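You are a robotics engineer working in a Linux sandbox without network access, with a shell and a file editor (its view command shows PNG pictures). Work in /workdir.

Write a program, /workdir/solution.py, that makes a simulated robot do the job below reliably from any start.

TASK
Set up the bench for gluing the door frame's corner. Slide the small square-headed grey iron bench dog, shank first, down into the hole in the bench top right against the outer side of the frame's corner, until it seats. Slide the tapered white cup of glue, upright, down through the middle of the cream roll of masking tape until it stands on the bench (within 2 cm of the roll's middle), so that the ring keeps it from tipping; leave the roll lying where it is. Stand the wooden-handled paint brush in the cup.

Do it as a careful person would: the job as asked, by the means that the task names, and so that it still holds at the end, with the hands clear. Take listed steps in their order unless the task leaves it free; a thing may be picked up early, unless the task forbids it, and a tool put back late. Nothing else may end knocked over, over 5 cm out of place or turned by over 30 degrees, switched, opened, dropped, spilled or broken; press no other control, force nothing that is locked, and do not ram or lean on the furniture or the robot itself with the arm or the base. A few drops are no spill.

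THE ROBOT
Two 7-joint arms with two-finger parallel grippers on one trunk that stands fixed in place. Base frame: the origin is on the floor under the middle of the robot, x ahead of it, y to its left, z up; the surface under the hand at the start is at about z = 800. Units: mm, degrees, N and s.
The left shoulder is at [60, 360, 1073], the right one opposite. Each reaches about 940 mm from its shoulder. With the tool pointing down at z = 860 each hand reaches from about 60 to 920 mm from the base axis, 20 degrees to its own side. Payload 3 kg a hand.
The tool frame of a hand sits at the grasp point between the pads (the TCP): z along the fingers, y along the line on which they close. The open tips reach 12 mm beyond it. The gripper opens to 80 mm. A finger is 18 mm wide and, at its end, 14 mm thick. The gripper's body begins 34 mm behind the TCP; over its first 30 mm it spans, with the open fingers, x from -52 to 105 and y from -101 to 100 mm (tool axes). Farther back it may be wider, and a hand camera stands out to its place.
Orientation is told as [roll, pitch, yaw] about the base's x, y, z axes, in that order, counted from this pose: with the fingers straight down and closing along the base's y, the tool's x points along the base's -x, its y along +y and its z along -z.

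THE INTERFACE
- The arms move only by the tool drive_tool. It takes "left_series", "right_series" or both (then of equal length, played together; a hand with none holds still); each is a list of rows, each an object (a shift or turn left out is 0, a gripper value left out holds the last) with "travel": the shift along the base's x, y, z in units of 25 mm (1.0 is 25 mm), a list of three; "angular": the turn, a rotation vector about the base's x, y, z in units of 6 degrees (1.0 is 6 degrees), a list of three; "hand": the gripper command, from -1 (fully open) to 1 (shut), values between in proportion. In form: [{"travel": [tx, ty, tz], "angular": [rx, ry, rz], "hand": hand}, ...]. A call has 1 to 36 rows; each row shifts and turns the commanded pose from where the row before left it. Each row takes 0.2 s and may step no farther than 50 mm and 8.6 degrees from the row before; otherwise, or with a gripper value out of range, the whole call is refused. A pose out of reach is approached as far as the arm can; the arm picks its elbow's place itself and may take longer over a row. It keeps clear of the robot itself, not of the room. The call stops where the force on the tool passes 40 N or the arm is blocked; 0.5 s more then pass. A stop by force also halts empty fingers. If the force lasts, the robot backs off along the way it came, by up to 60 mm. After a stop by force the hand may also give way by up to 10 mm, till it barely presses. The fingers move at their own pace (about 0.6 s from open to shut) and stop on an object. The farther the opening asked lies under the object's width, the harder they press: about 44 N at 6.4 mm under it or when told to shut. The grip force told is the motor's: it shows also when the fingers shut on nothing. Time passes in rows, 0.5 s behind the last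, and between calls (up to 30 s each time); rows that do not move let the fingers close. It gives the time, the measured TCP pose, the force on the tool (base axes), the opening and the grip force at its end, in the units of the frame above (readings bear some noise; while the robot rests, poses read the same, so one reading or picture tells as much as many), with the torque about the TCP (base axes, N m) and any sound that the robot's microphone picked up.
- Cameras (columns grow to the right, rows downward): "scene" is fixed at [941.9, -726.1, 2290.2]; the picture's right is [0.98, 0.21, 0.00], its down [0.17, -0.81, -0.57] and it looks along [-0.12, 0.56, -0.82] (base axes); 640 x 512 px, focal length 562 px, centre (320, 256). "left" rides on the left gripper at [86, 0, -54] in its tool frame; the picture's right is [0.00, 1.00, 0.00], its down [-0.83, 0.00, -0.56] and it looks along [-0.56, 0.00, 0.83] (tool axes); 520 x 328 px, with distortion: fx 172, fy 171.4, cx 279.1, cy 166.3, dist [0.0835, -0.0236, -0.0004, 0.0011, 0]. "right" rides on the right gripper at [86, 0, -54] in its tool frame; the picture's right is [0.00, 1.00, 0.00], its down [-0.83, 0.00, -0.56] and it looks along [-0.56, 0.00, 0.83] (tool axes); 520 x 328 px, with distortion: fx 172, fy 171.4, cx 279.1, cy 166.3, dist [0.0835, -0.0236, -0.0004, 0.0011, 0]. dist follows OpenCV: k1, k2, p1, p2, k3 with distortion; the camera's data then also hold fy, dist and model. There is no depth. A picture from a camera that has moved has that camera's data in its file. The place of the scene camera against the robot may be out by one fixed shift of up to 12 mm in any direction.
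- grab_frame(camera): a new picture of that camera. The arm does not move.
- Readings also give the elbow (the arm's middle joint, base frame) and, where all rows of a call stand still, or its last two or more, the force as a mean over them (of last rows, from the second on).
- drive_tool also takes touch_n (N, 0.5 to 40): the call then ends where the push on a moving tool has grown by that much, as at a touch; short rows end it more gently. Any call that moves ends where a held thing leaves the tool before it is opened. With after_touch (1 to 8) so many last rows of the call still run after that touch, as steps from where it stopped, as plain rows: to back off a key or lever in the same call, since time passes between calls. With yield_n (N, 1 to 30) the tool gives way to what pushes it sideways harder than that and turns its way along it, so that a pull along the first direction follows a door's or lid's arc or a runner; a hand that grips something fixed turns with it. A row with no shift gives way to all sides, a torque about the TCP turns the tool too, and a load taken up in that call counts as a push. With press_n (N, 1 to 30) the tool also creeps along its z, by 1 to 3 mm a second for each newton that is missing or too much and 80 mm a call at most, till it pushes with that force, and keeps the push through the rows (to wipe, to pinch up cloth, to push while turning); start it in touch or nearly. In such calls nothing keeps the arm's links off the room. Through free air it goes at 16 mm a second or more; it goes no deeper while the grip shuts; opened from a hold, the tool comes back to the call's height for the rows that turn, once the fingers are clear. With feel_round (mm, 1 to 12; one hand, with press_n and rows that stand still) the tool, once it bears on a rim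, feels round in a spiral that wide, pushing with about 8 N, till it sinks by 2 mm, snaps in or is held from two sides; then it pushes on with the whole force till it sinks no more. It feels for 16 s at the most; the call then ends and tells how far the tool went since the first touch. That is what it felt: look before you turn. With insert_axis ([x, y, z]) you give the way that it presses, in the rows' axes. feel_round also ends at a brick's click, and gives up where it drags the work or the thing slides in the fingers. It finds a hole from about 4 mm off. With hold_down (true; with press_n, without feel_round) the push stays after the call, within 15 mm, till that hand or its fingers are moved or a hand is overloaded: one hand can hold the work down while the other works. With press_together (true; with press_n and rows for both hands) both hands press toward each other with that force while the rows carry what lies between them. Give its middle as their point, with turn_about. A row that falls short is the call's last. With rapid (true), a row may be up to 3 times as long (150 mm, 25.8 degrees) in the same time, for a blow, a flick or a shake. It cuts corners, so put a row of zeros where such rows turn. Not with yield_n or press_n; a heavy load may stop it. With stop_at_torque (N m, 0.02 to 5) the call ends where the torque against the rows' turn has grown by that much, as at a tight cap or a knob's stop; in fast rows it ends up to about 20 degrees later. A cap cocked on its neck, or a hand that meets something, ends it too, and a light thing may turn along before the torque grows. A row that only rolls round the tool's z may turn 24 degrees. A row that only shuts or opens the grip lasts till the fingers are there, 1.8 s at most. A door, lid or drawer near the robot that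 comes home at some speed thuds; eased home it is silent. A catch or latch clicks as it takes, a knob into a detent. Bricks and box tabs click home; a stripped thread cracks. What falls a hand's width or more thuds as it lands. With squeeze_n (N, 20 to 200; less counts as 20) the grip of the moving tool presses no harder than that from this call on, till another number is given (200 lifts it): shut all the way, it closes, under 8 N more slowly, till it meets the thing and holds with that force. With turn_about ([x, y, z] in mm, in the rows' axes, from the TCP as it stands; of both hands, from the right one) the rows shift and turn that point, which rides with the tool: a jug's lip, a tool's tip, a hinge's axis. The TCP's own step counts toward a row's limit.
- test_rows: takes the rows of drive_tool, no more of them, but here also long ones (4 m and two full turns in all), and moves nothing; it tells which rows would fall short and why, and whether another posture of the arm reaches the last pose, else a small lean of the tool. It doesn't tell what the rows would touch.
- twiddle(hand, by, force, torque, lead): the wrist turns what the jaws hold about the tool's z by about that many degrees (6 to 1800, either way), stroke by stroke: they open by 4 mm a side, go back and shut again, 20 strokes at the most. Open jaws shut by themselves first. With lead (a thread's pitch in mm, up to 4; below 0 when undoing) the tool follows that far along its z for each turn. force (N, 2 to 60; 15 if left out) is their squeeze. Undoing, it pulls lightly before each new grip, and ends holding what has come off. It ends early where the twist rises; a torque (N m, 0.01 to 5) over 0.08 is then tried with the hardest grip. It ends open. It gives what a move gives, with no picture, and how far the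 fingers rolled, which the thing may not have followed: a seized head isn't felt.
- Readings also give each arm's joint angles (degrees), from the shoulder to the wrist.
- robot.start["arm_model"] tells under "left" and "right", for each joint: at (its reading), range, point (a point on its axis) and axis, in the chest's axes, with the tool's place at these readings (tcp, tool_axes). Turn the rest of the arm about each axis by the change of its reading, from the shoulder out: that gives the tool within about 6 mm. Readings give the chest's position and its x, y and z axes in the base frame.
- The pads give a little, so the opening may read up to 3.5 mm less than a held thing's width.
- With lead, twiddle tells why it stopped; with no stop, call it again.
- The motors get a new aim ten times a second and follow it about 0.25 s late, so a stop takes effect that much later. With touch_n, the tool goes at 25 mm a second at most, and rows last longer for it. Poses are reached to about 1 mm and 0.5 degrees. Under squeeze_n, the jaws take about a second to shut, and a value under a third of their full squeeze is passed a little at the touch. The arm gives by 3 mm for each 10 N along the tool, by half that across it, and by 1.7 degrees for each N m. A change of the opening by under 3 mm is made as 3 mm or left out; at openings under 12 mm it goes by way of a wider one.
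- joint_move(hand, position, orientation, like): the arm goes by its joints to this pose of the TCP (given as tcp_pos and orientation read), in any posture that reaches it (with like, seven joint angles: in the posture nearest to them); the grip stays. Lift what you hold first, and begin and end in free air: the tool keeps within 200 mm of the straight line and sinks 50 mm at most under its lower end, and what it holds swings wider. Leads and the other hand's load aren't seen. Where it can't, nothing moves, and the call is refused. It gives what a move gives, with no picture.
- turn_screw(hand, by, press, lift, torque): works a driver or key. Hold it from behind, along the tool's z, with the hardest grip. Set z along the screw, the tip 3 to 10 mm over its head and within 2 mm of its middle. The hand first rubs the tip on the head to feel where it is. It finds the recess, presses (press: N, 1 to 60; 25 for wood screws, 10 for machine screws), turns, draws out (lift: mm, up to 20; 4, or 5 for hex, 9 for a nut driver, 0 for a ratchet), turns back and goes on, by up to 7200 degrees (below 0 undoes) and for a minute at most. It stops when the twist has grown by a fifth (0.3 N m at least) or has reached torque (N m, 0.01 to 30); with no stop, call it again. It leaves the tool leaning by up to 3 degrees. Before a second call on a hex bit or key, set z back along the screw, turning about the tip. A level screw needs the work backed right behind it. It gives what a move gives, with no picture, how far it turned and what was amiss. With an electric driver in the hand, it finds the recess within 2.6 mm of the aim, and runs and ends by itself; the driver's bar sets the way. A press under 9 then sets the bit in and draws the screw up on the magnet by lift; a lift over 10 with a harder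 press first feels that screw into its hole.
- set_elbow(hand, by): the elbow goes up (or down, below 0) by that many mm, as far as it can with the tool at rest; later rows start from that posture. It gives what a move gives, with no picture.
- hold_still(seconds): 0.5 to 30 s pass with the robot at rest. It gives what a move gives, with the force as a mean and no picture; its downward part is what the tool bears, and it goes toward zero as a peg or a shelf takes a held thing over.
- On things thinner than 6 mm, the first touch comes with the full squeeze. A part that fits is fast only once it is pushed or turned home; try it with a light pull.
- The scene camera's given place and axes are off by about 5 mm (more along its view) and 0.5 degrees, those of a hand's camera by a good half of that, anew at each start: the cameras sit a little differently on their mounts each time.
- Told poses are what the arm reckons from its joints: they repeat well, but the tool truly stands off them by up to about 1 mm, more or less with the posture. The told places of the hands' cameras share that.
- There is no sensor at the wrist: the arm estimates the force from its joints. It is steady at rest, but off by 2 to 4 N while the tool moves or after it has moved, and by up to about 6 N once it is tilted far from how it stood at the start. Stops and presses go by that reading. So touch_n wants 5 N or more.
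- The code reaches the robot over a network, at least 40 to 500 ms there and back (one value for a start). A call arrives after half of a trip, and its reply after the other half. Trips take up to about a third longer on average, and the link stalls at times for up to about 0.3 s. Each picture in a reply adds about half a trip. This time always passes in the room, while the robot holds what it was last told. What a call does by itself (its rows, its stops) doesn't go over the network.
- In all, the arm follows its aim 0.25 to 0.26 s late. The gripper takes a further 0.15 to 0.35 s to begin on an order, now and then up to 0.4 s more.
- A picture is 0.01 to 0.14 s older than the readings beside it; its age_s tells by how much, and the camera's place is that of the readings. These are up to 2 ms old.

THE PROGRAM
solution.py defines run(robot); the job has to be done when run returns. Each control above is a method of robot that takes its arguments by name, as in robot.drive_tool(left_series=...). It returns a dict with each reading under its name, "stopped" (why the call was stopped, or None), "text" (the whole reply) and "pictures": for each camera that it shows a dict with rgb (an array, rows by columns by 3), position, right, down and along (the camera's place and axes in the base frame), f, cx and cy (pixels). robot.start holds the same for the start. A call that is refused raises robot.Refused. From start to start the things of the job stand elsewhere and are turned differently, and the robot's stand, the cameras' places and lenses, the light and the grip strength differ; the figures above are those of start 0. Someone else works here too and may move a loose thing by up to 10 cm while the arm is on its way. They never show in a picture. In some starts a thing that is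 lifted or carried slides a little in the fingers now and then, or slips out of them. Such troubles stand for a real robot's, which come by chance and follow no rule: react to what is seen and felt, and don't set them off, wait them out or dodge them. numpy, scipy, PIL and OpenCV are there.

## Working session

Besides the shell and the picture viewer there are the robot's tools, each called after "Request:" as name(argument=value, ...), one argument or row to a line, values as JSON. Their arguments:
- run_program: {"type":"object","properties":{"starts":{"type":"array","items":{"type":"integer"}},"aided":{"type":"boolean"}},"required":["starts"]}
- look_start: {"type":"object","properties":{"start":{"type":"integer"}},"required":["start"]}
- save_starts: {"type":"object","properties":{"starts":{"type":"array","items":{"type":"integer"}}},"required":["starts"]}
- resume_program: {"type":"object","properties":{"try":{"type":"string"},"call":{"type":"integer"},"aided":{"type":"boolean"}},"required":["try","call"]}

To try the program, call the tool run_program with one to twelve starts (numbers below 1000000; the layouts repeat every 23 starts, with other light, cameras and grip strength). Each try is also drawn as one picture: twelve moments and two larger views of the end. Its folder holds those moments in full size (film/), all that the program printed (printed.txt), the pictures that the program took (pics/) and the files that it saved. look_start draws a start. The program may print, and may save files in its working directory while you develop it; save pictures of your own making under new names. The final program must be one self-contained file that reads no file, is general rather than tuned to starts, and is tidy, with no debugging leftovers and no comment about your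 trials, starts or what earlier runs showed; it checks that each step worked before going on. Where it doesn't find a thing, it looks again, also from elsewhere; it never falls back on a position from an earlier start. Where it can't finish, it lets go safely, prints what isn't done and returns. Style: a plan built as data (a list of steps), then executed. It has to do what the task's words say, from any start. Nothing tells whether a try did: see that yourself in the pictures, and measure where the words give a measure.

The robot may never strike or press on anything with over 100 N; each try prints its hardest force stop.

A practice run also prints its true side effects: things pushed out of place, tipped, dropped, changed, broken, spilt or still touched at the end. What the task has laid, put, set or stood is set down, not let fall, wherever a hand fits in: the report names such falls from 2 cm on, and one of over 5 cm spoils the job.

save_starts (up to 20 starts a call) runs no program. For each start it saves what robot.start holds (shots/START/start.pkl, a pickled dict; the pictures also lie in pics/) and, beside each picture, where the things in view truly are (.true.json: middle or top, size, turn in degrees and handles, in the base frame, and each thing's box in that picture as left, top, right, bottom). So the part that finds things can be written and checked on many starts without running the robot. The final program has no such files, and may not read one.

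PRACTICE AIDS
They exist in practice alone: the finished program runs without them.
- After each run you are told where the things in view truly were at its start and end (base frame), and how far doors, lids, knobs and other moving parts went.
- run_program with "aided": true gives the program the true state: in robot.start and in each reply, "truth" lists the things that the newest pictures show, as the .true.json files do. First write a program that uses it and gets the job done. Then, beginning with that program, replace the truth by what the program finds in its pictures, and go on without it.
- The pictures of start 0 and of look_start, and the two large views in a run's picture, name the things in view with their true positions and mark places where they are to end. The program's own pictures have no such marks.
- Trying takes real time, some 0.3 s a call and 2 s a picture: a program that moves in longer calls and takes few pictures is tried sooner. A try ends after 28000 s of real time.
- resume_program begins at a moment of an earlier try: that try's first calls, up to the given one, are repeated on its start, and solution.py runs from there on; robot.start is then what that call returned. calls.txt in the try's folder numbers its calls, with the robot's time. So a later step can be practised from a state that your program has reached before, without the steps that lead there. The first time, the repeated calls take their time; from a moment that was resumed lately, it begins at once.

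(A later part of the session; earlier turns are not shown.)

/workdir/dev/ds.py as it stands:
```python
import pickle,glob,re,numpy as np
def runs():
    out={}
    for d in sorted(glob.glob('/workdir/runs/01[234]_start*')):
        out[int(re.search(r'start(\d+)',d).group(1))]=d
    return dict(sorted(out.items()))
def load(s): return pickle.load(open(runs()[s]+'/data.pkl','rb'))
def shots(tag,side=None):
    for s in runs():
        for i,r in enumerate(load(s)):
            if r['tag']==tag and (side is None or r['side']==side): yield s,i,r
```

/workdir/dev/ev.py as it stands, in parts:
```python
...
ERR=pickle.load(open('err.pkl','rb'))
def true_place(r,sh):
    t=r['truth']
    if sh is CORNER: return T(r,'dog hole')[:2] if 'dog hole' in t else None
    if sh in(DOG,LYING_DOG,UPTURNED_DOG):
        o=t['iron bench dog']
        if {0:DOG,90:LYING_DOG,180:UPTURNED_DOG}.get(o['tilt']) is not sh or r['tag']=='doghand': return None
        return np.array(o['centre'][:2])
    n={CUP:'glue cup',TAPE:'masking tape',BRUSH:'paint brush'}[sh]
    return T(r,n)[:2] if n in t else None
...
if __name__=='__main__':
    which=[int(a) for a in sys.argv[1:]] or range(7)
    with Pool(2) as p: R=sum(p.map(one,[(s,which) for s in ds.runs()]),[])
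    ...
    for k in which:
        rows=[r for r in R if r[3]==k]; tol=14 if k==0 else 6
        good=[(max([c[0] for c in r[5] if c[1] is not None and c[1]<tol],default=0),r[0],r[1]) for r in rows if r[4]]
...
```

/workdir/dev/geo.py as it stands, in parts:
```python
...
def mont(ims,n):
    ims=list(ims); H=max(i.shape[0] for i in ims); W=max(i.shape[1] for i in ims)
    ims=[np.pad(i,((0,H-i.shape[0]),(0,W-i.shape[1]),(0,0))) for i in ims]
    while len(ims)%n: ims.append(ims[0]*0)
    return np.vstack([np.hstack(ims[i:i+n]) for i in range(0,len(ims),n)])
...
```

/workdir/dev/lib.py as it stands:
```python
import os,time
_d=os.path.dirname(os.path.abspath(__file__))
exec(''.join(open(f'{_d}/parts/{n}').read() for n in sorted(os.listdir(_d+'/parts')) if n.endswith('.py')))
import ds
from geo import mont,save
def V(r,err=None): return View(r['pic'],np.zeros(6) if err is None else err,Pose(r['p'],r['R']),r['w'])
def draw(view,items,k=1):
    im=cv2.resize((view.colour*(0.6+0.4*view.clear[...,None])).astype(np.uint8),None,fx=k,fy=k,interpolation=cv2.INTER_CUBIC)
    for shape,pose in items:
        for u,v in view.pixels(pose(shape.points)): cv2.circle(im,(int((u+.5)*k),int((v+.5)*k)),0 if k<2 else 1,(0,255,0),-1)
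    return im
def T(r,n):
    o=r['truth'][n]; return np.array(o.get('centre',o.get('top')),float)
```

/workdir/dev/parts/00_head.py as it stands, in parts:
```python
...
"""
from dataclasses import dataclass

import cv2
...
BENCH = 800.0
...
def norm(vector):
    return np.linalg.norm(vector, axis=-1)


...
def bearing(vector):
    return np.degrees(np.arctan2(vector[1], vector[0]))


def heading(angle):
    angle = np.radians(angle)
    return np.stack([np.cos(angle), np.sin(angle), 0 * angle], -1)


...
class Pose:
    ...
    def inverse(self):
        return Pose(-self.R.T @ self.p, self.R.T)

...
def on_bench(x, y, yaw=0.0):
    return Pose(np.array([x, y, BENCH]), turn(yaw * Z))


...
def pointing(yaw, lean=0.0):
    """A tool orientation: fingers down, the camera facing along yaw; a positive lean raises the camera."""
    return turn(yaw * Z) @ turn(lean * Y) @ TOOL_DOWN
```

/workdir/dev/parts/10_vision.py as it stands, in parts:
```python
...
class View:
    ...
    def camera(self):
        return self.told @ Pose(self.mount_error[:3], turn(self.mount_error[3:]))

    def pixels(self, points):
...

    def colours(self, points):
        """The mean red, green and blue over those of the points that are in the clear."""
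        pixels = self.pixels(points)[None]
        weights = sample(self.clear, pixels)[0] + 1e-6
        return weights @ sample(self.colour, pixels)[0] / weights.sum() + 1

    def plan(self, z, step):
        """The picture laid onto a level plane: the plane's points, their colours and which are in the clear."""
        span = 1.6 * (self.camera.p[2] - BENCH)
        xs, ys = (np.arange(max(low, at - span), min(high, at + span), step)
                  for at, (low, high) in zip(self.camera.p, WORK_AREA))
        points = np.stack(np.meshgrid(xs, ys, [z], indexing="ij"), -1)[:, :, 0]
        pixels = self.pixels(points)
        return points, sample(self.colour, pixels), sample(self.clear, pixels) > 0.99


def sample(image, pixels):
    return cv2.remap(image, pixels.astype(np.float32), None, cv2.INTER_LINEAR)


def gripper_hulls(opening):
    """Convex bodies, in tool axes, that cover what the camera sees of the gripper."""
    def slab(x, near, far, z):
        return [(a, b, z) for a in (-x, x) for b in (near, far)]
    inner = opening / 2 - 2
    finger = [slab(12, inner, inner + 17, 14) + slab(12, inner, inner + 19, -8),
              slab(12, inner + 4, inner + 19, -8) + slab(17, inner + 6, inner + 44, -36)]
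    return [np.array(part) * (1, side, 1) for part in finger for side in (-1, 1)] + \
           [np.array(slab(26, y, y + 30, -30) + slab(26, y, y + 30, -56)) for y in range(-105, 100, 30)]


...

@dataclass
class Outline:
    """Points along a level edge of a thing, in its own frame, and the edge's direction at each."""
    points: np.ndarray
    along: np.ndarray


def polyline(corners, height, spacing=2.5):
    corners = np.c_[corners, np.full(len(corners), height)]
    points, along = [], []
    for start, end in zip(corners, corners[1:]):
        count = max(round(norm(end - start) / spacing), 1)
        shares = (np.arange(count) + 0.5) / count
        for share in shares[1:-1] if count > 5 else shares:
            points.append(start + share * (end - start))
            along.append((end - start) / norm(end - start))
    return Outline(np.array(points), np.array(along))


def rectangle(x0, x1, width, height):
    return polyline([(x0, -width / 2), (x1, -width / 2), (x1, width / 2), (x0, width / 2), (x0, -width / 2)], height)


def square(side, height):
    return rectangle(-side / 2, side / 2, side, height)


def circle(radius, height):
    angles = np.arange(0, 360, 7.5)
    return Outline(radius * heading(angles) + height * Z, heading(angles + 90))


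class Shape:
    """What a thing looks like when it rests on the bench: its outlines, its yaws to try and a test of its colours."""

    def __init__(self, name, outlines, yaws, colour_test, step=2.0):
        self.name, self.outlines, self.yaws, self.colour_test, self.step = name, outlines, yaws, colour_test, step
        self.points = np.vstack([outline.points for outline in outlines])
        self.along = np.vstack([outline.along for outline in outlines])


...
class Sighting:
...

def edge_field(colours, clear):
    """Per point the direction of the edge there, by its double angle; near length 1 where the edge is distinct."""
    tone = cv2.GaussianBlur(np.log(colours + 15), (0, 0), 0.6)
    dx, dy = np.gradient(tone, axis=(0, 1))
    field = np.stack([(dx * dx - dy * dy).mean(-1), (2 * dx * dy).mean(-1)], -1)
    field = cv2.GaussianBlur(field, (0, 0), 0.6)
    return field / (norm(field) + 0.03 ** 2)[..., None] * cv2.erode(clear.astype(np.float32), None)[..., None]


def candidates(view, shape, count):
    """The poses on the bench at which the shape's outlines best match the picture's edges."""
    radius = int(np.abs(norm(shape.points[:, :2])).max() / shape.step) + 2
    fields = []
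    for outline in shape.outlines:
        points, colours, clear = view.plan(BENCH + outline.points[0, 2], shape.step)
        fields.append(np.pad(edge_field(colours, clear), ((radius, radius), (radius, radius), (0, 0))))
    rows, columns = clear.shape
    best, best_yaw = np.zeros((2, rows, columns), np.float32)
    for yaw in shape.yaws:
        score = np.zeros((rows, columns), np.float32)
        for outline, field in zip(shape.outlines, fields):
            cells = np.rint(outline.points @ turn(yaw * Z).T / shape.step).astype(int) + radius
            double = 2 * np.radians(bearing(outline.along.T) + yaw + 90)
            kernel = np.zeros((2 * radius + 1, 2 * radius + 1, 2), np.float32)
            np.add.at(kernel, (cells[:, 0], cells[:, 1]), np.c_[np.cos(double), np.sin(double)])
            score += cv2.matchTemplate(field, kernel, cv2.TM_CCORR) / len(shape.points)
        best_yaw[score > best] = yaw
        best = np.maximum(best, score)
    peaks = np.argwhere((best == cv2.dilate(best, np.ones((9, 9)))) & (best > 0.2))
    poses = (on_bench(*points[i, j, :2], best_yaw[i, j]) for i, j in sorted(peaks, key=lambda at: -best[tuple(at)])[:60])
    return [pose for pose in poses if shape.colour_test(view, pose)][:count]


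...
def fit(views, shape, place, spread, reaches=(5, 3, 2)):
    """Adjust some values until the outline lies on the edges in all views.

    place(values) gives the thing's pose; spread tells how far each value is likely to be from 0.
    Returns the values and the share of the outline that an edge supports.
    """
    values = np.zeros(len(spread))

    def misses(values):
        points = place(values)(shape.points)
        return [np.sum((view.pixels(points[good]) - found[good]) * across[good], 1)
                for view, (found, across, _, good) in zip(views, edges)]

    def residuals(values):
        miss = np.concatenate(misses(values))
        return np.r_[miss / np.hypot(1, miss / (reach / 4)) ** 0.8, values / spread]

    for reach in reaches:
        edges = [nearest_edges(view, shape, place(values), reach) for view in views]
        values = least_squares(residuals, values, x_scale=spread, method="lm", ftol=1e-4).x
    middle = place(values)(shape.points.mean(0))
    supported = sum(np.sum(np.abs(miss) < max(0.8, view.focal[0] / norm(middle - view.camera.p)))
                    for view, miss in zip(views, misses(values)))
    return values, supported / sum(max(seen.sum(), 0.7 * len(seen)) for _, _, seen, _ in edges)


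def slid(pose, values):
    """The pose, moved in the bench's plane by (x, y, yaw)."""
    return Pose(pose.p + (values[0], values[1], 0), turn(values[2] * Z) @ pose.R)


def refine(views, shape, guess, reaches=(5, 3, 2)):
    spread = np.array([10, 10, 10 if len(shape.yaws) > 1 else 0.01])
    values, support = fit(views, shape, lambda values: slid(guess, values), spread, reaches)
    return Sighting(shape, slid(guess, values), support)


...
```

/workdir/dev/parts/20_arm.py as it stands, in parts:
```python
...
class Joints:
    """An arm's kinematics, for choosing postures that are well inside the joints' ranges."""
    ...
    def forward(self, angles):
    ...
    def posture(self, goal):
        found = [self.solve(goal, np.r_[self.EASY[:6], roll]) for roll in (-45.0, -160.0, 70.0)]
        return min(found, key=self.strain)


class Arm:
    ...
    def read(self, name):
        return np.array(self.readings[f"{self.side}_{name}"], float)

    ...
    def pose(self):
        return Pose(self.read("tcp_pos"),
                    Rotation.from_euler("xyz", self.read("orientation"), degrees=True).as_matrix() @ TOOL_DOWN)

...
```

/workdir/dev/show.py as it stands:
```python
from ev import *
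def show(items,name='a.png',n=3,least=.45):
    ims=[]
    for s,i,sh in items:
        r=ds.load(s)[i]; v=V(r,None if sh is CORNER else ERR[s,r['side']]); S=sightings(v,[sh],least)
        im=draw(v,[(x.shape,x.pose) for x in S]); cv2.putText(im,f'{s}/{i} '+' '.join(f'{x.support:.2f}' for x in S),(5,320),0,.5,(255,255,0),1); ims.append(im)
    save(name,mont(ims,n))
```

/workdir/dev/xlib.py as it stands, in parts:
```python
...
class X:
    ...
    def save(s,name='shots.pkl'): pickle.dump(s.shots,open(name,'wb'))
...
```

```bash
cd /workdir/dev; cat > blue.py <<'E'
from ev import *
np.set_printoptions(precision=1,suppress=True,linewidth=200)
ims=[]
for s in ds.runs():
    D=ds.load(s); o=[]
    for i in (0,1,13):
        r=D[i] if i<13 else [r for r in D if r['tag']=='fallensurvey'][0]
        v=V(r,ERR[s,'right']); t=T(D[-1],'tape measure') if 'tape measure' in D[-1]['truth'] else T(D[-1],'dog hole')+[-61,-360,0]
        P,C,K=v.plan(850,2.0)
        b=(np.log((C[...,2]+10)/(C[...,0]+10))>.25)&K&(norm(P[...,:2]-T(D[-1],'dog hole')[:2])<480)
        n,lab,st,_=cv2.connectedComponentsWithStats(cv2.dilate(b.astype(np.uint8),np.ones((15,15))))
        if n<2: o.append('none'); continue
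        k=max(range(1,n),key=lambda k:(b&(lab==k)).sum()); pts=P[b&(lab==k)][:,:2]
        c,sz,a=cv2.minAreaRect(pts.astype(np.float32)); 
        if sz[0]<sz[1]: sz=sz[::-1]; a+=90
        o.append(f'{np.array(c)-t[:2]} {np.array(sz)} {a:.0f} n{len(pts)} dy{t[1]-v.camera.p[1]:.0f}')
        if i==0:
            j=np.unravel_index(norm(P[...,:2]-t[:2]).argmin(),b.shape); im=np.pad(np.where(b[...,None],[255,0,0],C).astype(np.uint8),((40,40),(40,40),(0,0)))[j[0]:j[0]+80,j[1]:j[1]+80]
            im=cv2.resize(im,None,fx=2.4,fy=2.4); cv2.rectangle(im,(96-43,96-19),(96+43,96+19),(0,255,0)); ims.append(im)
    print(s,' | '.join(o))
save('a.png',mont(ims,8))
E
python3 blue.py
```

```text
24 [-2. -1.] [78. 46.] 90 n240 dy-211 | [-2.5 30.3] [73.2 41.2] 103 n187 dy-480 | [0.2 2.1] [97.1 46.1] 96 n293 dy-340
25 [-12.8  -4.6] [72.3 27.1] 118 n185 dy-112 | [0.5 5.6] [100.3  44.4] 95 n231 dy-383 | [-0.5  2.5] [82.4 43.7] 95 n192 dy-243
26 [-6.3 -2.5] [62.8 48.6] 79 n211 dy-106 | [0.1 4.4] [99. 45.] 96 n262 dy-375 | [0.5 0.8] [82.5 45.7] 95 n219 dy-236
27 [-13.2  -3.6] [76.  23.3] 117 n140 dy-158 | [-0.   3.3] [104.5  42.2] 96 n161 dy-428 | [-14.2  -1.4] [90.6 21.5] 113 n148 dy-287
28 [-0.3  0.8] [74.2 44.4] 95 n202 dy-157 | [-0.1  6.6] [108.4  45.1] 96 n265 dy-429 | [-0.2  3.6] [88.5 44.2] 95 n224 dy-288
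29 [-14.7  -6.3] [71.  32.1] 122 n214 dy-60 | [-14.6  -0.4] [98.5 22.3] 114 n189 dy-329 | [-14.9  -3.7] [81.4 26.2] 118 n211 dy-188
30 [-15.   -1.4] [88.6 21.9] 116 n137 dy-259 | [-25.   53.4] [23.4  4.4] 108 n26 dy-531 | [-14.7   0.7] [102.1  18. ] 112 n103 dy-389
31 [-13.6  -3.8] [76.  24.1] 117 n162 dy-159 | [0.4 5.4] [106.9  42.4] 96 n200 dy-428 | [-14.   -1.4] [91.  21.8] 112 n160 dy-288
32 [-14.4  -6.9] [69.9 32.2] 124 n204 dy-57 | [-14.7  -0.5] [98.5 22.7] 115 n182 dy-329 | [-13.7  -3.7] [82.4 25. ] 119 n185 dy-188
33 [-4.2 -4.3] [51.4 36.1] 87 n211 dy93 | [-13.   -3.2] [77.9 23.6] 116 n165 dy-177 | [-13.3  -6.2] [66.1 29.9] 122 n188 dy-38
34 [-6.2 -1.2] [63.1 49. ] 79 n210 dy-110 | [-0.1  5.3] [100.7  45.9] 96 n265 dy-379 | [-0.4  2.5] [82.7 44.4] 95 n217 dy-240
35 [-14.6  -3. ] [83.3 24.2] 114 n177 dy-210 | [-0.9 23.9] [49.  39.8] 104 n96 dy-479 | [-0.7  2.7] [94.9 43.8] 96 n193 dy-340
36 [-12.6  -5. ] [69.6 23.6] 118 n102 dy-108 | [-14.2   0.8] [98.7 15.6] 108 n55 dy-381 | [-13.6  -3.8] [80.6 19.5] 113 n86 dy-239
37 [-15.   -6.2] [70.4 31.8] 123 n203 dy-59 | [-14.7  -0.5] [98.5 21.6] 114 n174 dy-327 | [-14.4  -3.4] [81.4 25.3] 118 n182 dy-189
38 [-14.9  -4.3] [80.6 27.6] 119 n216 dy-160 | [-16.5   1.6] [114.  20.] 110 n183 dy-430 | [-15.3  -2.4] [95.7 23.6] 115 n209 dy-290
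39 [-13.6  -5.1] [72.3 25.3] 118 n149 dy-115 | [-14.5   1.7] [100.5  18.8] 109 n123 dy-385 | [-14.1  -2.1] [84.3 21.8] 114 n136 dy-244
40 [-15.   -3.9] [77.9 27.7] 119 n203 dy-159 | [-16.2   3.4] [111.4  19.9] 110 n186 dy-431 | [-14.9  -1.2] [93.9 23.4] 115 n183 dy-289
41 [-12.4  -5.4] [70.6 25.2] 118 n154 dy-111 | [-13.9   0.9] [99.3 18. ] 108 n121 dy-382 | [-13.8  -2.1] [84.6 22.1] 113 n131 dy-242
42 [-13.2  -4.8] [70.6 24.5] 118 n137 dy-109 | [-14.9   1.8] [99.3 19.9] 109 n120 dy-379 | [-13.5  -1.9] [84.3 21.6] 114 n129 dy-240
43 [-13.6  -4.1] [70.6 26.3] 118 n162 dy-108 | [-0.2  5.8] [97.1 42.1] 96 n168 dy-377 | [-13.9  -1.6] [83.5 22.6] 114 n154 dy-237
44 [-13.2  -4.9] [68.8 22.7] 118 n108 dy-111 | [-14.1   1.1] [96.7 17.3] 109 n68 dy-381 | [-14.7  -2.2] [80.6 20.3] 113 n86 dy-240
45 [-14.1  -2.4] [80.7 23.9] 115 n162 dy-213 | [-1.5 22.3] [80.1 41.1] 99 n146 dy-482 | [-0.4  2.6] [94.4 43.8] 95 n196 dy-342
46 [-13.8  -4. ] [72.4 25.6] 117 n171 dy-109 | [0.1 4.7] [100.5  42.4] 96 n198 dy-378 | [-0.6  1.7] [80.5 44.1] 95 n180 dy-238
```

View /workdir/dev/a.png

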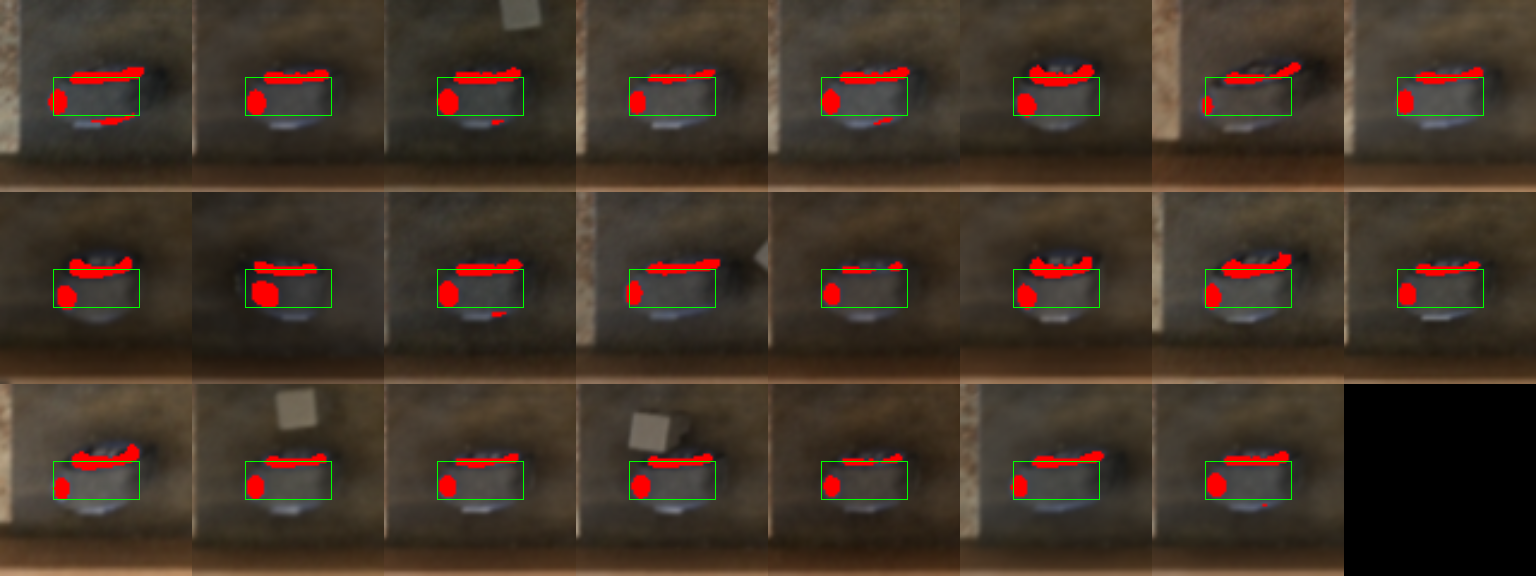

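```bash
cd /workdir/dev; python3 - <<'E'
s=open('blue.py').read()
s=s.replace("b=(np.log((C[...,2]+10)/(C[...,0]+10))>.25)&K&","B=np.log((C[...,2]+10)/(C[...,0]+10)); B=B-np.median(B[K]); b=(B>.27)&(C[...,2]>45)&K&")
s=s.replace("max(range(1,n),key=lambda k:(b&(lab==k)).sum())","max(range(1,n),key=lambda k:np.sort(B[b&(lab==k)])[-30:].sum())")
open('blue.py','w').write(s)
E
python3 blue.py
```

```text
24 [-1. -1.] [82. 52.] 90 n585 dy-211 | [-5.5 32.3] [77.3 56.2] 96 n335 dy-480 | [-0.2  2.8] [100.2  50.9] 97 n583 dy-340
25 [ 0. -1.] [70. 50.] 90 n668 dy-112 | [-0.   5.8] [105.1  51.7] 96 n619 dy-383 | [1.5 0.5] [85.5 50.3] 93 n599 dy-243
26 [ 0.9 -2.6] [71.1 49.1] 93 n598 dy-106 | [-31.2   5.7] [121.5  98.7] 175 n803 dy-375 | [0.6 1. ] [87.4 51.3] 97 n630 dy-236
27 [-1. -1.] [74. 52.] 90 n598 dy-158 | [-23.9  -1.3] [130.7 118.2] 28 n1099 dy-428 | [0.3 2. ] [93.9 51.4] 97 n624 dy-287
28 [-1.  0.] [76. 52.] 90 n638 dy-157 | [-24.1  13.6] [122.3 100.9] 161 n922 dy-429 | [0.2 4.1] [94.5 51.5] 99 n655 dy-288
29 [-3.4 -3.6] [64.3 60.7] 86 n743 dy-60 | [-1.4  3. ] [102.8  55.3] 101 n708 dy-329 | [-7.3 -1.9] [70.2 68.3] 162 n849 dy-188
30 [-3.  0.] [84. 60.] 90 n543 dy-259 | [-7.4 59.6] [84.1 42.9] 153 n258 dy-531 | [-51.8   6.9] [163.2  98.4] 174 n889 dy-389
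31 [-1. -2.] [76. 52.] 90 n605 dy-159 | [-16.6  14.2] [116.1  97.7] 155 n966 dy-428 | [0.7 2. ] [93.9 51.3] 97 n645 dy-288
32 [-2.3 -4.9] [59.5 58.2] 81 n668 dy-57 | [-1.2  2. ] [101.2  55.3] 101 n706 dy-329 | [ 0. -2.] [76. 54.] 90 n703 dy-188
33 [ 0. -2.] [56. 50.] 90 n609 dy93 | [ 1.  -2.8] [74. 48.] 90 n472 dy-177 | [ 1. -2.] [60. 48.] 90 n597 dy-38
34 [ 0. -2.] [68. 50.] 90 n519 dy-110 | [-32.5   7.9] [124.8 102.1] 174 n943 dy-379 | [0.5 0.7] [86.2 51.8] 94 n587 dy-240
35 [-1. -2.] [80. 52.] 90 n553 dy-210 | [-6.  35.9] [85.8 58.9] 105 n332 dy-479 | [-2.5  1.2] [99.  55.1] 92 n627 dy-340
36 [ 1. -3.] [70. 52.] 90 n596 dy-108 | [-33.    1.8] [120. 100.] 180 n838 dy-381 | [ 1.6 -1.6] [85.1 50.3] 92 n589 dy-239
37 [-4.4 -4.1] [61.2 59.8] 81 n699 dy-59 | [-1.   3.2] [102.   54.3] 103 n667 dy-327 | [-4.9 -2.8] [69.9 66.3] 77 n761 dy-189
38 [-7.6 -2.8] [67.7 63.9] 162 n574 dy-160 | [-47.8  13.6] [163.5  99.2] 164 n1841 dy-430 | [-1.9  1.1] [99.4 55.5] 103 n676 dy-290
39 [-1. -2.] [68. 52.] 90 n511 dy-115 | [-32.2   6.7] [124.1  98.8] 174 n864 dy-385 | [-1.  1.] [86. 52.] 90 n541 dy-244
40 [-7.8 -1.8] [70.  65.1] 161 n747 dy-159 | [-46.1  13.1] [158.1 101.2] 167 n1043 dy-431 | [-5.  0.] [92. 60.] 90 n759 dy-289
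41 [ 1. -3.] [70. 52.] 90 n555 dy-111 | [-2.2  2.8] [99.9 71. ] 80 n751 dy-382 | [0. 0.] [84. 54.] 90 n647 dy-242
42 [-1. -3.] [70. 52.] 90 n631 dy-109 | [-0.1  5.6] [105.6  50.8] 97 n584 dy-379 | [-1.  0.] [84. 52.] 90 n570 dy-240
43 [ 0. -2.] [68. 50.] 90 n570 dy-108 | [-35.   0.] [124. 108.] 180 n927 dy-377 | [-1.  0.] [84. 52.] 90 n574 dy-237
44 [ 0. -2.] [68. 50.] 90 n546 dy-111 | [-29.6   6.5] [123.5  98.7] 173 n654 dy-381 | [-1.  0.] [84. 52.] 90 n586 dy-240
45 [-1.  0.] [80. 52.] 90 n579 dy-213 | [-13.6  35.1] [127.9  65.3] 153 n593 dy-482 | [0.3 2.9] [100.2  51.4] 97 n642 dy-342
46 [-1. -2.] [68. 52.] 90 n722 dy-109 | [-0.2  5.6] [107.2  50.7] 97 n607 dy-378 | [-2.  0.] [84. 54.] 90 n703 dy-238
```

```bash
cd /workdir/dev; python3 - <<'E'
from lib import *
import pickle
np.set_printoptions(precision=1,suppress=True,linewidth=200)
st=pickle.load(open('../shots/0/start.pkl','rb'))
J=Joints(st,'left'); print(J.low,J.high); 
for q4 in (0,30,55,90,120,135,145,J.high[3]):
    t,p,a=J.forward(np.array([0,0,0,q4,0,60,0.])); print(q4,norm(p[5]-p[1]),norm(p[4]-p[0]),t.inverse()(p[5]),p[1])
t=time.time(); 
for i in range(10): J.posture(Pose(np.array([500,200,860.]),pointing(0,10)))
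print((time.time()-t)/10)
# pot dims
from dims import *
ERR=pickle.load(open('err.pkl','rb'))
for s in (27,28,35,38,39):
    D=ds.load(s); r=[r for r in D if r['tag']=='survey'][-1]; v=V(r,ERR[s,'left']); p=T(D[-1],'brush water pot') if 'brush water pot' in D[-1]['truth'] else T(D[-1],'dog hole')+[292,600,0]
    print(s,D[-1]['truth'].get('brush water pot',{}).get('size'),[ (rad,round(refine([v],Shape('',[circle(rad,94)],[0],None),on_bench(*p[:2])).support,2)) for rad in(32,34,36,38)], v.colours(on_bench(*p[:2])(circle(25,60).points)), np.median(v.colour[:200]))
E
```

```text
[-164.  -99. -164.    6. -164.  -33. -209.] [164.  99. 164. 174. 164. 179. 119.]
0 699.8796241727399 699.8796241727401 [  88.1   -0.  -207. ] [  60.   360.  1073.1]
30 718.9632498006581 718.963249800658 [  88.1   -0.  -207. ] [  60.   360.  1073.1]
55 697.7154164142429 697.715416414243 [  88.1   -0.  -207. ] [  60.   360.  1073.1]
90 613.4785243425966 613.4785243425966 [  88.1   -0.  -207. ] [  60.   360.  1073.1]
120 496.37469920808024 496.3746992080804 [  88.1   -0.  -207. ] [  60.   360.  1073.1]
135 424.97854740466715 424.9785474046672 [  88.1   -0.  -207. ] [  60.   360.  1073.1]
145 373.53176589678634 373.5317658967865 [  88.1   -0.  -207. ] [  60.   360.  1073.1]
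174.0 212.57757311733624 212.57757311733647 [  88.1   -0.  -207. ] [  60.   360.  1073.1]
0.009444332122802735
27 [72.0, 72.0, 95.0] [(32, np.float64(0.63)), (34, np.float64(0.82)), (36, np.float64(0.47)), (38, np.float64(0.42))] [45.5 42.9 36.5] 91.62745
28 [72.0, 72.0, 95.0] [(32, np.float64(0.54)), (34, np.float64(0.74)), (36, np.float64(0.45)), (38, np.float64(0.54))] [60.6 59.1 52.5] 126.927505
35 [72.0, 72.0, 95.0] [(32, np.float64(0.71)), (34, np.float64(0.92)), (36, np.float64(0.65)), (38, np.float64(0.39))] [45.  42.4 35. ] 82.10278
38 [72.0, 72.0, 95.0] [(32, np.float64(0.36)), (34, np.float64(0.39)), (36, np.float64(0.36)), (38, np.float64(0.33))] [72.7 69.3 58.1] 112.016266
39 [72.0, 72.0, 95.0] [(32, np.float64(0.78)), (34, np.float64(0.79)), (36, np.float64(0.79)), (38, np.float64(0.54))] [44.4 42.6 35.4] 86.55388
```

```bash
cd /workdir/dev; python3 - <<'E'
s=open('parts/10_vision.py').read()
a=s.index('class Shape:'); b=s.index('def edge_field')
s=s[:a]+'''@dataclass
class Block:
    """The room that a thing takes up, in its own frame: a rectangle grown by a radius, up to a height."""
    low: tuple
    high: tuple
    radius: float
    top: float

    def sideways(self, points):
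        """How far the points are from it, seen from above; below 0 inside."""
        outside = np.maximum(self.low - points[..., :2], points[..., :2] - self.high)
        return norm(np.maximum(outside, 0)) + np.minimum(outside.max(-1), 0) - self.radius

    def points(self):
        xs = np.linspace(self.low[0], self.high[0], 2 + int(self.high[0] - self.low[0]) // 40)
        core = np.array([(x, y, z) for x in xs for y in (self.low[1], self.high[1]) for z in (0, self.top)])
        return np.unique((core[:, None] + self.radius * heading(np.arange(0, 360, 30))).reshape(-1, 3), axis=0)


@dataclass(eq=False)
class Shape:
    """A thing as it rests on the bench."""
    name: str
    block: Block
    outlines: tuple = ()
    yaws: range = range(1)
    has_its_colours: Callable = None
    step: float = 2.0
    tolerance: float = 1.0

    def __post_init__(self):
        self.points = np.array([point for outline in self.outlines for point in outline.points])
        self.along = np.array([along for outline in self.outlines for along in outline.along])
        self.part = np.repeat(range(len(self.outlines)), [len(outline.points) for outline in self.outlines])


@dataclass
class Sighting:
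    shape: Shape
    pose: Pose
    support: float = 1.0

    @property
    def yaw(self):
        return bearing(self.pose.R @ X)

    @property
    def middle(self):
        block = self.shape.block
        return self.pose(np.r_[np.add(block.low, block.high), block.top] / 2)

    def apart(self, other):
        return norm(self.middle[:2] - other.middle[:2])


'''+s[b:]
s=s.replace("""            score += cv2.matchTemplate(field, kernel, cv2.TM_CCORR) / len(shape.points)
""","""            score += cv2.matchTemplate(field, kernel, cv2.TM_CCORR) / len(cells) / len(fields)
""")
s=s.replace("shape.colour_test(view, pose)","shape.has_its_colours(view, pose)")
a=s.index('    middle = place(values)(shape.points.mean(0))'); b=s.index('def slid')
s=s[:a]+'''    middle = place(values)(shape.points.mean(0))
    hits, chances = np.zeros((2, len(shape.outlines)))
    for view, miss, (_, _, seen, good) in zip(views, misses(values), edges):
        slack = max(0.8, shape.tolerance * view.focal[0] / norm(middle - view.camera.p))
        hits += np.bincount(shape.part[good], np.abs(miss) < slack, len(hits))
        chances += np.maximum(np.bincount(shape.part, seen), 0.6 * np.bincount(shape.part))
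    return values, np.mean(hits / chances)


'''+s[b:]
a=s.index('    def colours(self, points):'); b=s.index('    def plan(')
s=s[:a]+'''    def colours(self, points):
        return sample(self.colour, self.pixels(points)[None])[0] + 5

'''+s[b:]
s=s.replace("def plan(self, z, step):","def from_above(self, z, step):").replace("view.plan(","view.from_above(")
s+='''

def blue_thing(view):
    """The bluest thing that stands below the camera, as something to keep clear of; None if there is none."""
    points, colours, clear = view.from_above(BENCH + 50, 2.0)
    blueness = np.median(warmth(colours[clear] + 10)) - warmth(colours + 10)
    blue = clear & (blueness > 0.27) & (colours[..., 2] > 45) & (norm(points[..., :2] - view.camera.p[:2]) < 330)
    count, labels = cv2.connectedComponents(cv2.dilate(blue.astype(np.uint8), np.ones((15, 15))))
    blobs = [blue & (labels == label) for label in range(1, count)]
    blobs = [blob for blob in blobs if np.sum(blueness[blob] > 0.5) > 40]
    if not blobs:
        return None
    middle, size, yaw = cv2.minAreaRect(points[max(blobs, key=np.sum)][:, :2].astype(np.float32))
    half = np.array(size) / 2
    return Sighting(Shape("tape measure", Block(-half, half, 0, 70)), on_bench(*middle, yaw))
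'''
s=s.replace('''def gripper_hulls''','''def warmth(colours):
    return np.log(colours[..., 0] / colours[..., 2])


def lightness(colours):
    return np.log(colours.mean(-1))


def gripper_hulls''')
open('parts/10_vision.py','w').write(s)
s=open('parts/00_head.py').read()
s=s.replace("from dataclasses import dataclass\n","from dataclasses import dataclass, replace\nfrom typing import Callable\n")
open('parts/00_head.py','w').write(s)
E
cat > parts/15_things.py <<'E'

# ---------------------------------------------------------------- the things on the bench

def patch(x, y, z, length, width):
    """Some points on a level surface of a thing."""
    return np.array([(x + a * length / 2, y + b * width / 2, z) for a in (-1, 0, 1) for b in (-1, 0, 1)])


def colour_at(view, points):
    return np.median(view.colours(points), 0)


def lighter(view, points, than):
    return lightness(colour_at(view, points)) - lightness(colour_at(view, than))


def against_bench(view, points):
    """How much lighter the points are than most of the picture."""
    return lightness(colour_at(view, points)) - np.log(np.median(view.colour[:200:4, ::4]) + 5)


def is_frame(view, pose):
    return lighter(view, pose(patch(50, 0, FRAME_TOP, 40, 120)), pose(patch(-30, 0, 0, 30, 140))) > 0.05


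def is_iron(face, surround):
    def test(view, pose):
        colours = view.colours(pose(face))
        light = lightness(colours)
        return (light.std() < 0.09 and warmth(colours.mean(0)) < 0.42 and 55 < colours.mean() < 200
                and light.mean() > np.percentile(lightness(view.colours(pose(surround.points))), 20) + 0.15)
    return test


def is_white_cup(view, pose):
    wall = pose(circle(33, 45).points)
    return warmth(colour_at(view, wall)) < 0.36 and against_bench(view, wall) > -0.2


def is_dark_pot(view, pose):
    return against_bench(view, pose(circle(25, 60).points)) < -0.3


def is_cream_roll(view, pose):
    return lighter(view, pose(circle(49, 25).points), pose(circle(72, 25).points)) > 0.25


def is_wooden_handle(view, pose):
    handle = pose(np.r_[patch(-35, 0, 14, 40, 12), patch(35, 0, 14, 24, 16)])
    return (min(lighter(view, handle, pose(patch(-10, y, 11, 70, 6))) for y in (-27, 27)) > 0.05
            and lighter(view, handle, pose(patch(120, 0, 12, 24, 24))) > 0.4)


def round_block(radius, top):
    return Block((0, 0), (0, 0), radius, top)


# The frame's corner has its origin in the dog hole, with x toward the frame.
FRAME_NEAR, FRAME_FAR, FRAME_END, FRAME_TOP = 16.0, 152.0, 88.0, 44.0
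CORNER = Shape("frame", Block((FRAME_NEAR, -900), (700, FRAME_END), 0, FRAME_TOP),
               (polyline([(FRAME_NEAR, -200), (FRAME_NEAR, FRAME_END)], FRAME_TOP, 5),
                polyline([(FRAME_NEAR, FRAME_END), (FRAME_FAR, FRAME_END)], FRAME_TOP, 5), square(21.5, 0)),
               range(-8, 9, 2), is_frame)

SHANK = 40.0
DOG = Shape("bench dog", Block((-14, -14), (14, 14), 0, 75), (square(27.7, 74.7),),
            range(-45, 45, 6), is_iron(patch(0, 0, 75, 16, 16), square(38, 75)), step=1.5)
LYING_DOG = Shape("bench dog", Block((-17.5, -14), (57.5, 14), 0, 28),
                  (rectangle(-17.5, 17.2, 27.7, 27.5), rectangle(17.5, 57.5, 19.2, 23.3)),
                  range(0, 360, 8), is_iron(patch(0, 0, 28, 20, 16), rectangle(-24, 64, 40, 28)))
UPTURNED_DOG = Shape("bench dog", DOG.block, (square(19.2, 74.7), square(27.7, 34.7)),
                     range(-45, 45, 6), is_iron(patch(0, 0, 75, 10, 10), square(27, 75)), step=1.5)

CUP_FLOOR = 7.0
CUP = Shape("cup", round_block(39, 75), (circle(38.2, 75.5),), has_its_colours=is_white_cup, tolerance=1.6)
ROLL = Shape("tape roll", round_block(56, 25), (circle(55.9, 25), circle(37.7, 25)), has_its_colours=is_cream_roll)
POT = Shape("water pot", round_block(40, 95), (circle(34.5, 95),), has_its_colours=is_dark_pot, tolerance=2.0)

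# The brush has its origin under the handle's waist, with x toward the bristles.
BRUSH_SIDE = np.array([(-73, 0), (-70, 7.2), (-65, 11.5), (-58, 14), (-48, 15), (-39, 15.2), (-28, 14.6), (-13, 12.2),
                       (-1, 10.5), (8, 10.1), (17, 11.9), (27, 16.5), (39, 21.2), (55, 24), (94, 24.7)])
BRUSH_TIP = np.array([148.0, 0.0, 8.5])
BRUSH = Shape("brush", Block((-73, -25), (148, 25), 0, 17),
              (polyline(np.r_[BRUSH_SIDE[::-1], BRUSH_SIDE[1:] * (1, -1)], 11, 4),),
              range(0, 360, 4), is_wooden_handle, step=3.0, tolerance=1.3)

SHAPES = {"bench dog": (DOG, LYING_DOG, UPTURNED_DOG), "cup": (CUP,), "tape roll": (ROLL,), "brush": (BRUSH,),
          "water pot": (POT,)}
E
sed -i 's/TAPE/ROLL/g' ev.py; sed -i "s/SH=\[CORNER,DOG,LYING_DOG,UPTURNED_DOG,CUP,ROLL,BRUSH\]/SH=[CORNER,DOG,LYING_DOG,UPTURNED_DOG,CUP,ROLL,BRUSH,POT]/; s/BRUSH:'paint brush'}/BRUSH:'paint brush',POT:'brush water pot'}/; s/or range(7)/or range(8)/" ev.py
python3 - <<'E'
s=open('/workdir/dev/ev.py').read()
s=s.replace("    if sh is CORNER: return T(","    if sh is POT: return T(r,'dog hole')[:2]+[292,600] if 'dog hole' in t else None\n    if sh is CORNER: return T(")
s=s.replace("tol=14 if k==0 else 6","tol=14 if k in(0,7) else 8")
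open('/workdir/dev/ev.py','w').write(s)
E
time python3 ev.py
```

```text
frame 68 median 0.89 
  worst true 0.00@42/0 0.65@27/2 0.65@45/2 0.67@31/2 0.72@38/2 0.73@46/1 0.74@36/2 0.76@24/2 0.76@41/2 0.76@43/1 
  best false 0.85@32/0 0.71@38/2 0.70@26/16 0.69@35/2 0.69@31/1 0.69@44/14 0.68@43/16 0.68@36/16 0.68@44/1 0.68@35/3 n>.6: 91
bench dog 95 median 1.0 
  worst true 0.72@43/1 0.81@44/0 0.86@41/0 0.92@32/0 0.94@27/0 0.94@27/5 0.94@27/6 0.97@27/1 0.97@35/1 0.97@41/1 
  best false 0.93@24/1 0.92@45/1 0.75@39/0 0.75@31/1 0.75@28/0 0.73@28/13 0.72@46/0 0.72@33/13 0.71@37/11 0.71@33/11 n>.6: 46
bench dog 63 median 0.98 
  worst true 0.83@30/12 0.84@35/11 0.84@41/12 0.85@34/12 0.88@32/13 0.89@27/12 0.90@26/12 0.90@44/12 0.92@33/13 0.93@37/13 
  best false 0.75@43/0 0.73@35/0 0.71@39/0 0.71@44/13 0.70@42/0 0.70@25/0 0.70@33/1 0.69@46/0 0.69@44/0 0.66@33/13 n>.6: 11
bench dog 3 median 0.86 
  worst true 0.76@29/11 0.86@29/10 0.94@29/12 
  best false 0.64@40/0 0.54@46/1 0.51@28/5 0.50@46/13 0.50@28/0 0.49@31/0 0.49@37/1 0.49@36/13 0.49@25/0 0.49@38/1 n>.6: 1
cup 111 median 0.88 
  worst true 0.50@46/1 0.56@41/14 0.58@28/1 0.58@38/14 0.60@35/1 0.67@42/1 0.69@44/14 0.69@46/0 0.69@46/13 0.71@31/0 
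  best false 1.00@41/17 0.92@32/21 0.90@24/20 0.90@24/19 0.87@32/17 0.87@26/18 0.85@32/18 0.83@39/19 0.81@45/21 0.76@32/20 n>.6: 38
tape roll 109 median 0.99 
  worst true 0.91@28/16 0.95@42/15 0.96@31/17 0.96@38/17 0.96@43/16 0.96@44/17 0.97@25/1 0.97@27/17 0.97@28/17 0.97@30/15 
  best false 1.00@43/1 1.00@26/1 0.99@33/15 0.76@31/13 0.69@37/1 0.68@41/15 0.66@41/13 0.54@29/15 0.54@41/14 0.53@32/16 n>.6: 7
brush 92 median 0.9 
  worst true 0.00@25/18 0.48@38/17 0.53@32/13 0.55@32/20 0.56@38/14 0.57@32/1 0.58@43/14 0.62@35/12 0.63@30/16 0.65@33/14 
  best false 0.76@26/15 0.66@36/21 0.64@33/13 0.61@30/15 0.58@25/18 0.52@35/18 0.51@45/18 0.50@33/13 0.50@30/13 0.49@42/0 n>.6: 4
water pot 7 median 0.77 
  worst true 0.58@35/15 0.65@30/15 0.77@45/16 0.77@24/16 0.90@35/18 0.98@38/17 1.00@32/18 
  best false 1.00@44/21 1.00@44/20 1.00@43/21 1.00@43/20 1.00@39/21 1.00@36/21 1.00@36/20 1.00@31/21 1.00@29/18 1.00@29/17 n>.6: 41
real	6m59.190s
user	13m9.811s
sys	0m6.187s
```

```bash
cd /workdir/dev; python3 -c "
from show import *
show([(42,0,CORNER),(32,0,CORNER),(38,2,CORNER),(24,1,DOG),(39,0,DOG),(43,0,LYING_DOG),(41,17,CUP),(24,20,CUP),(46,1,CUP),(44,21,POT),(29,18,POT),(38,14,BRUSH)],least=.55)"
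```

```text
(no output)
```

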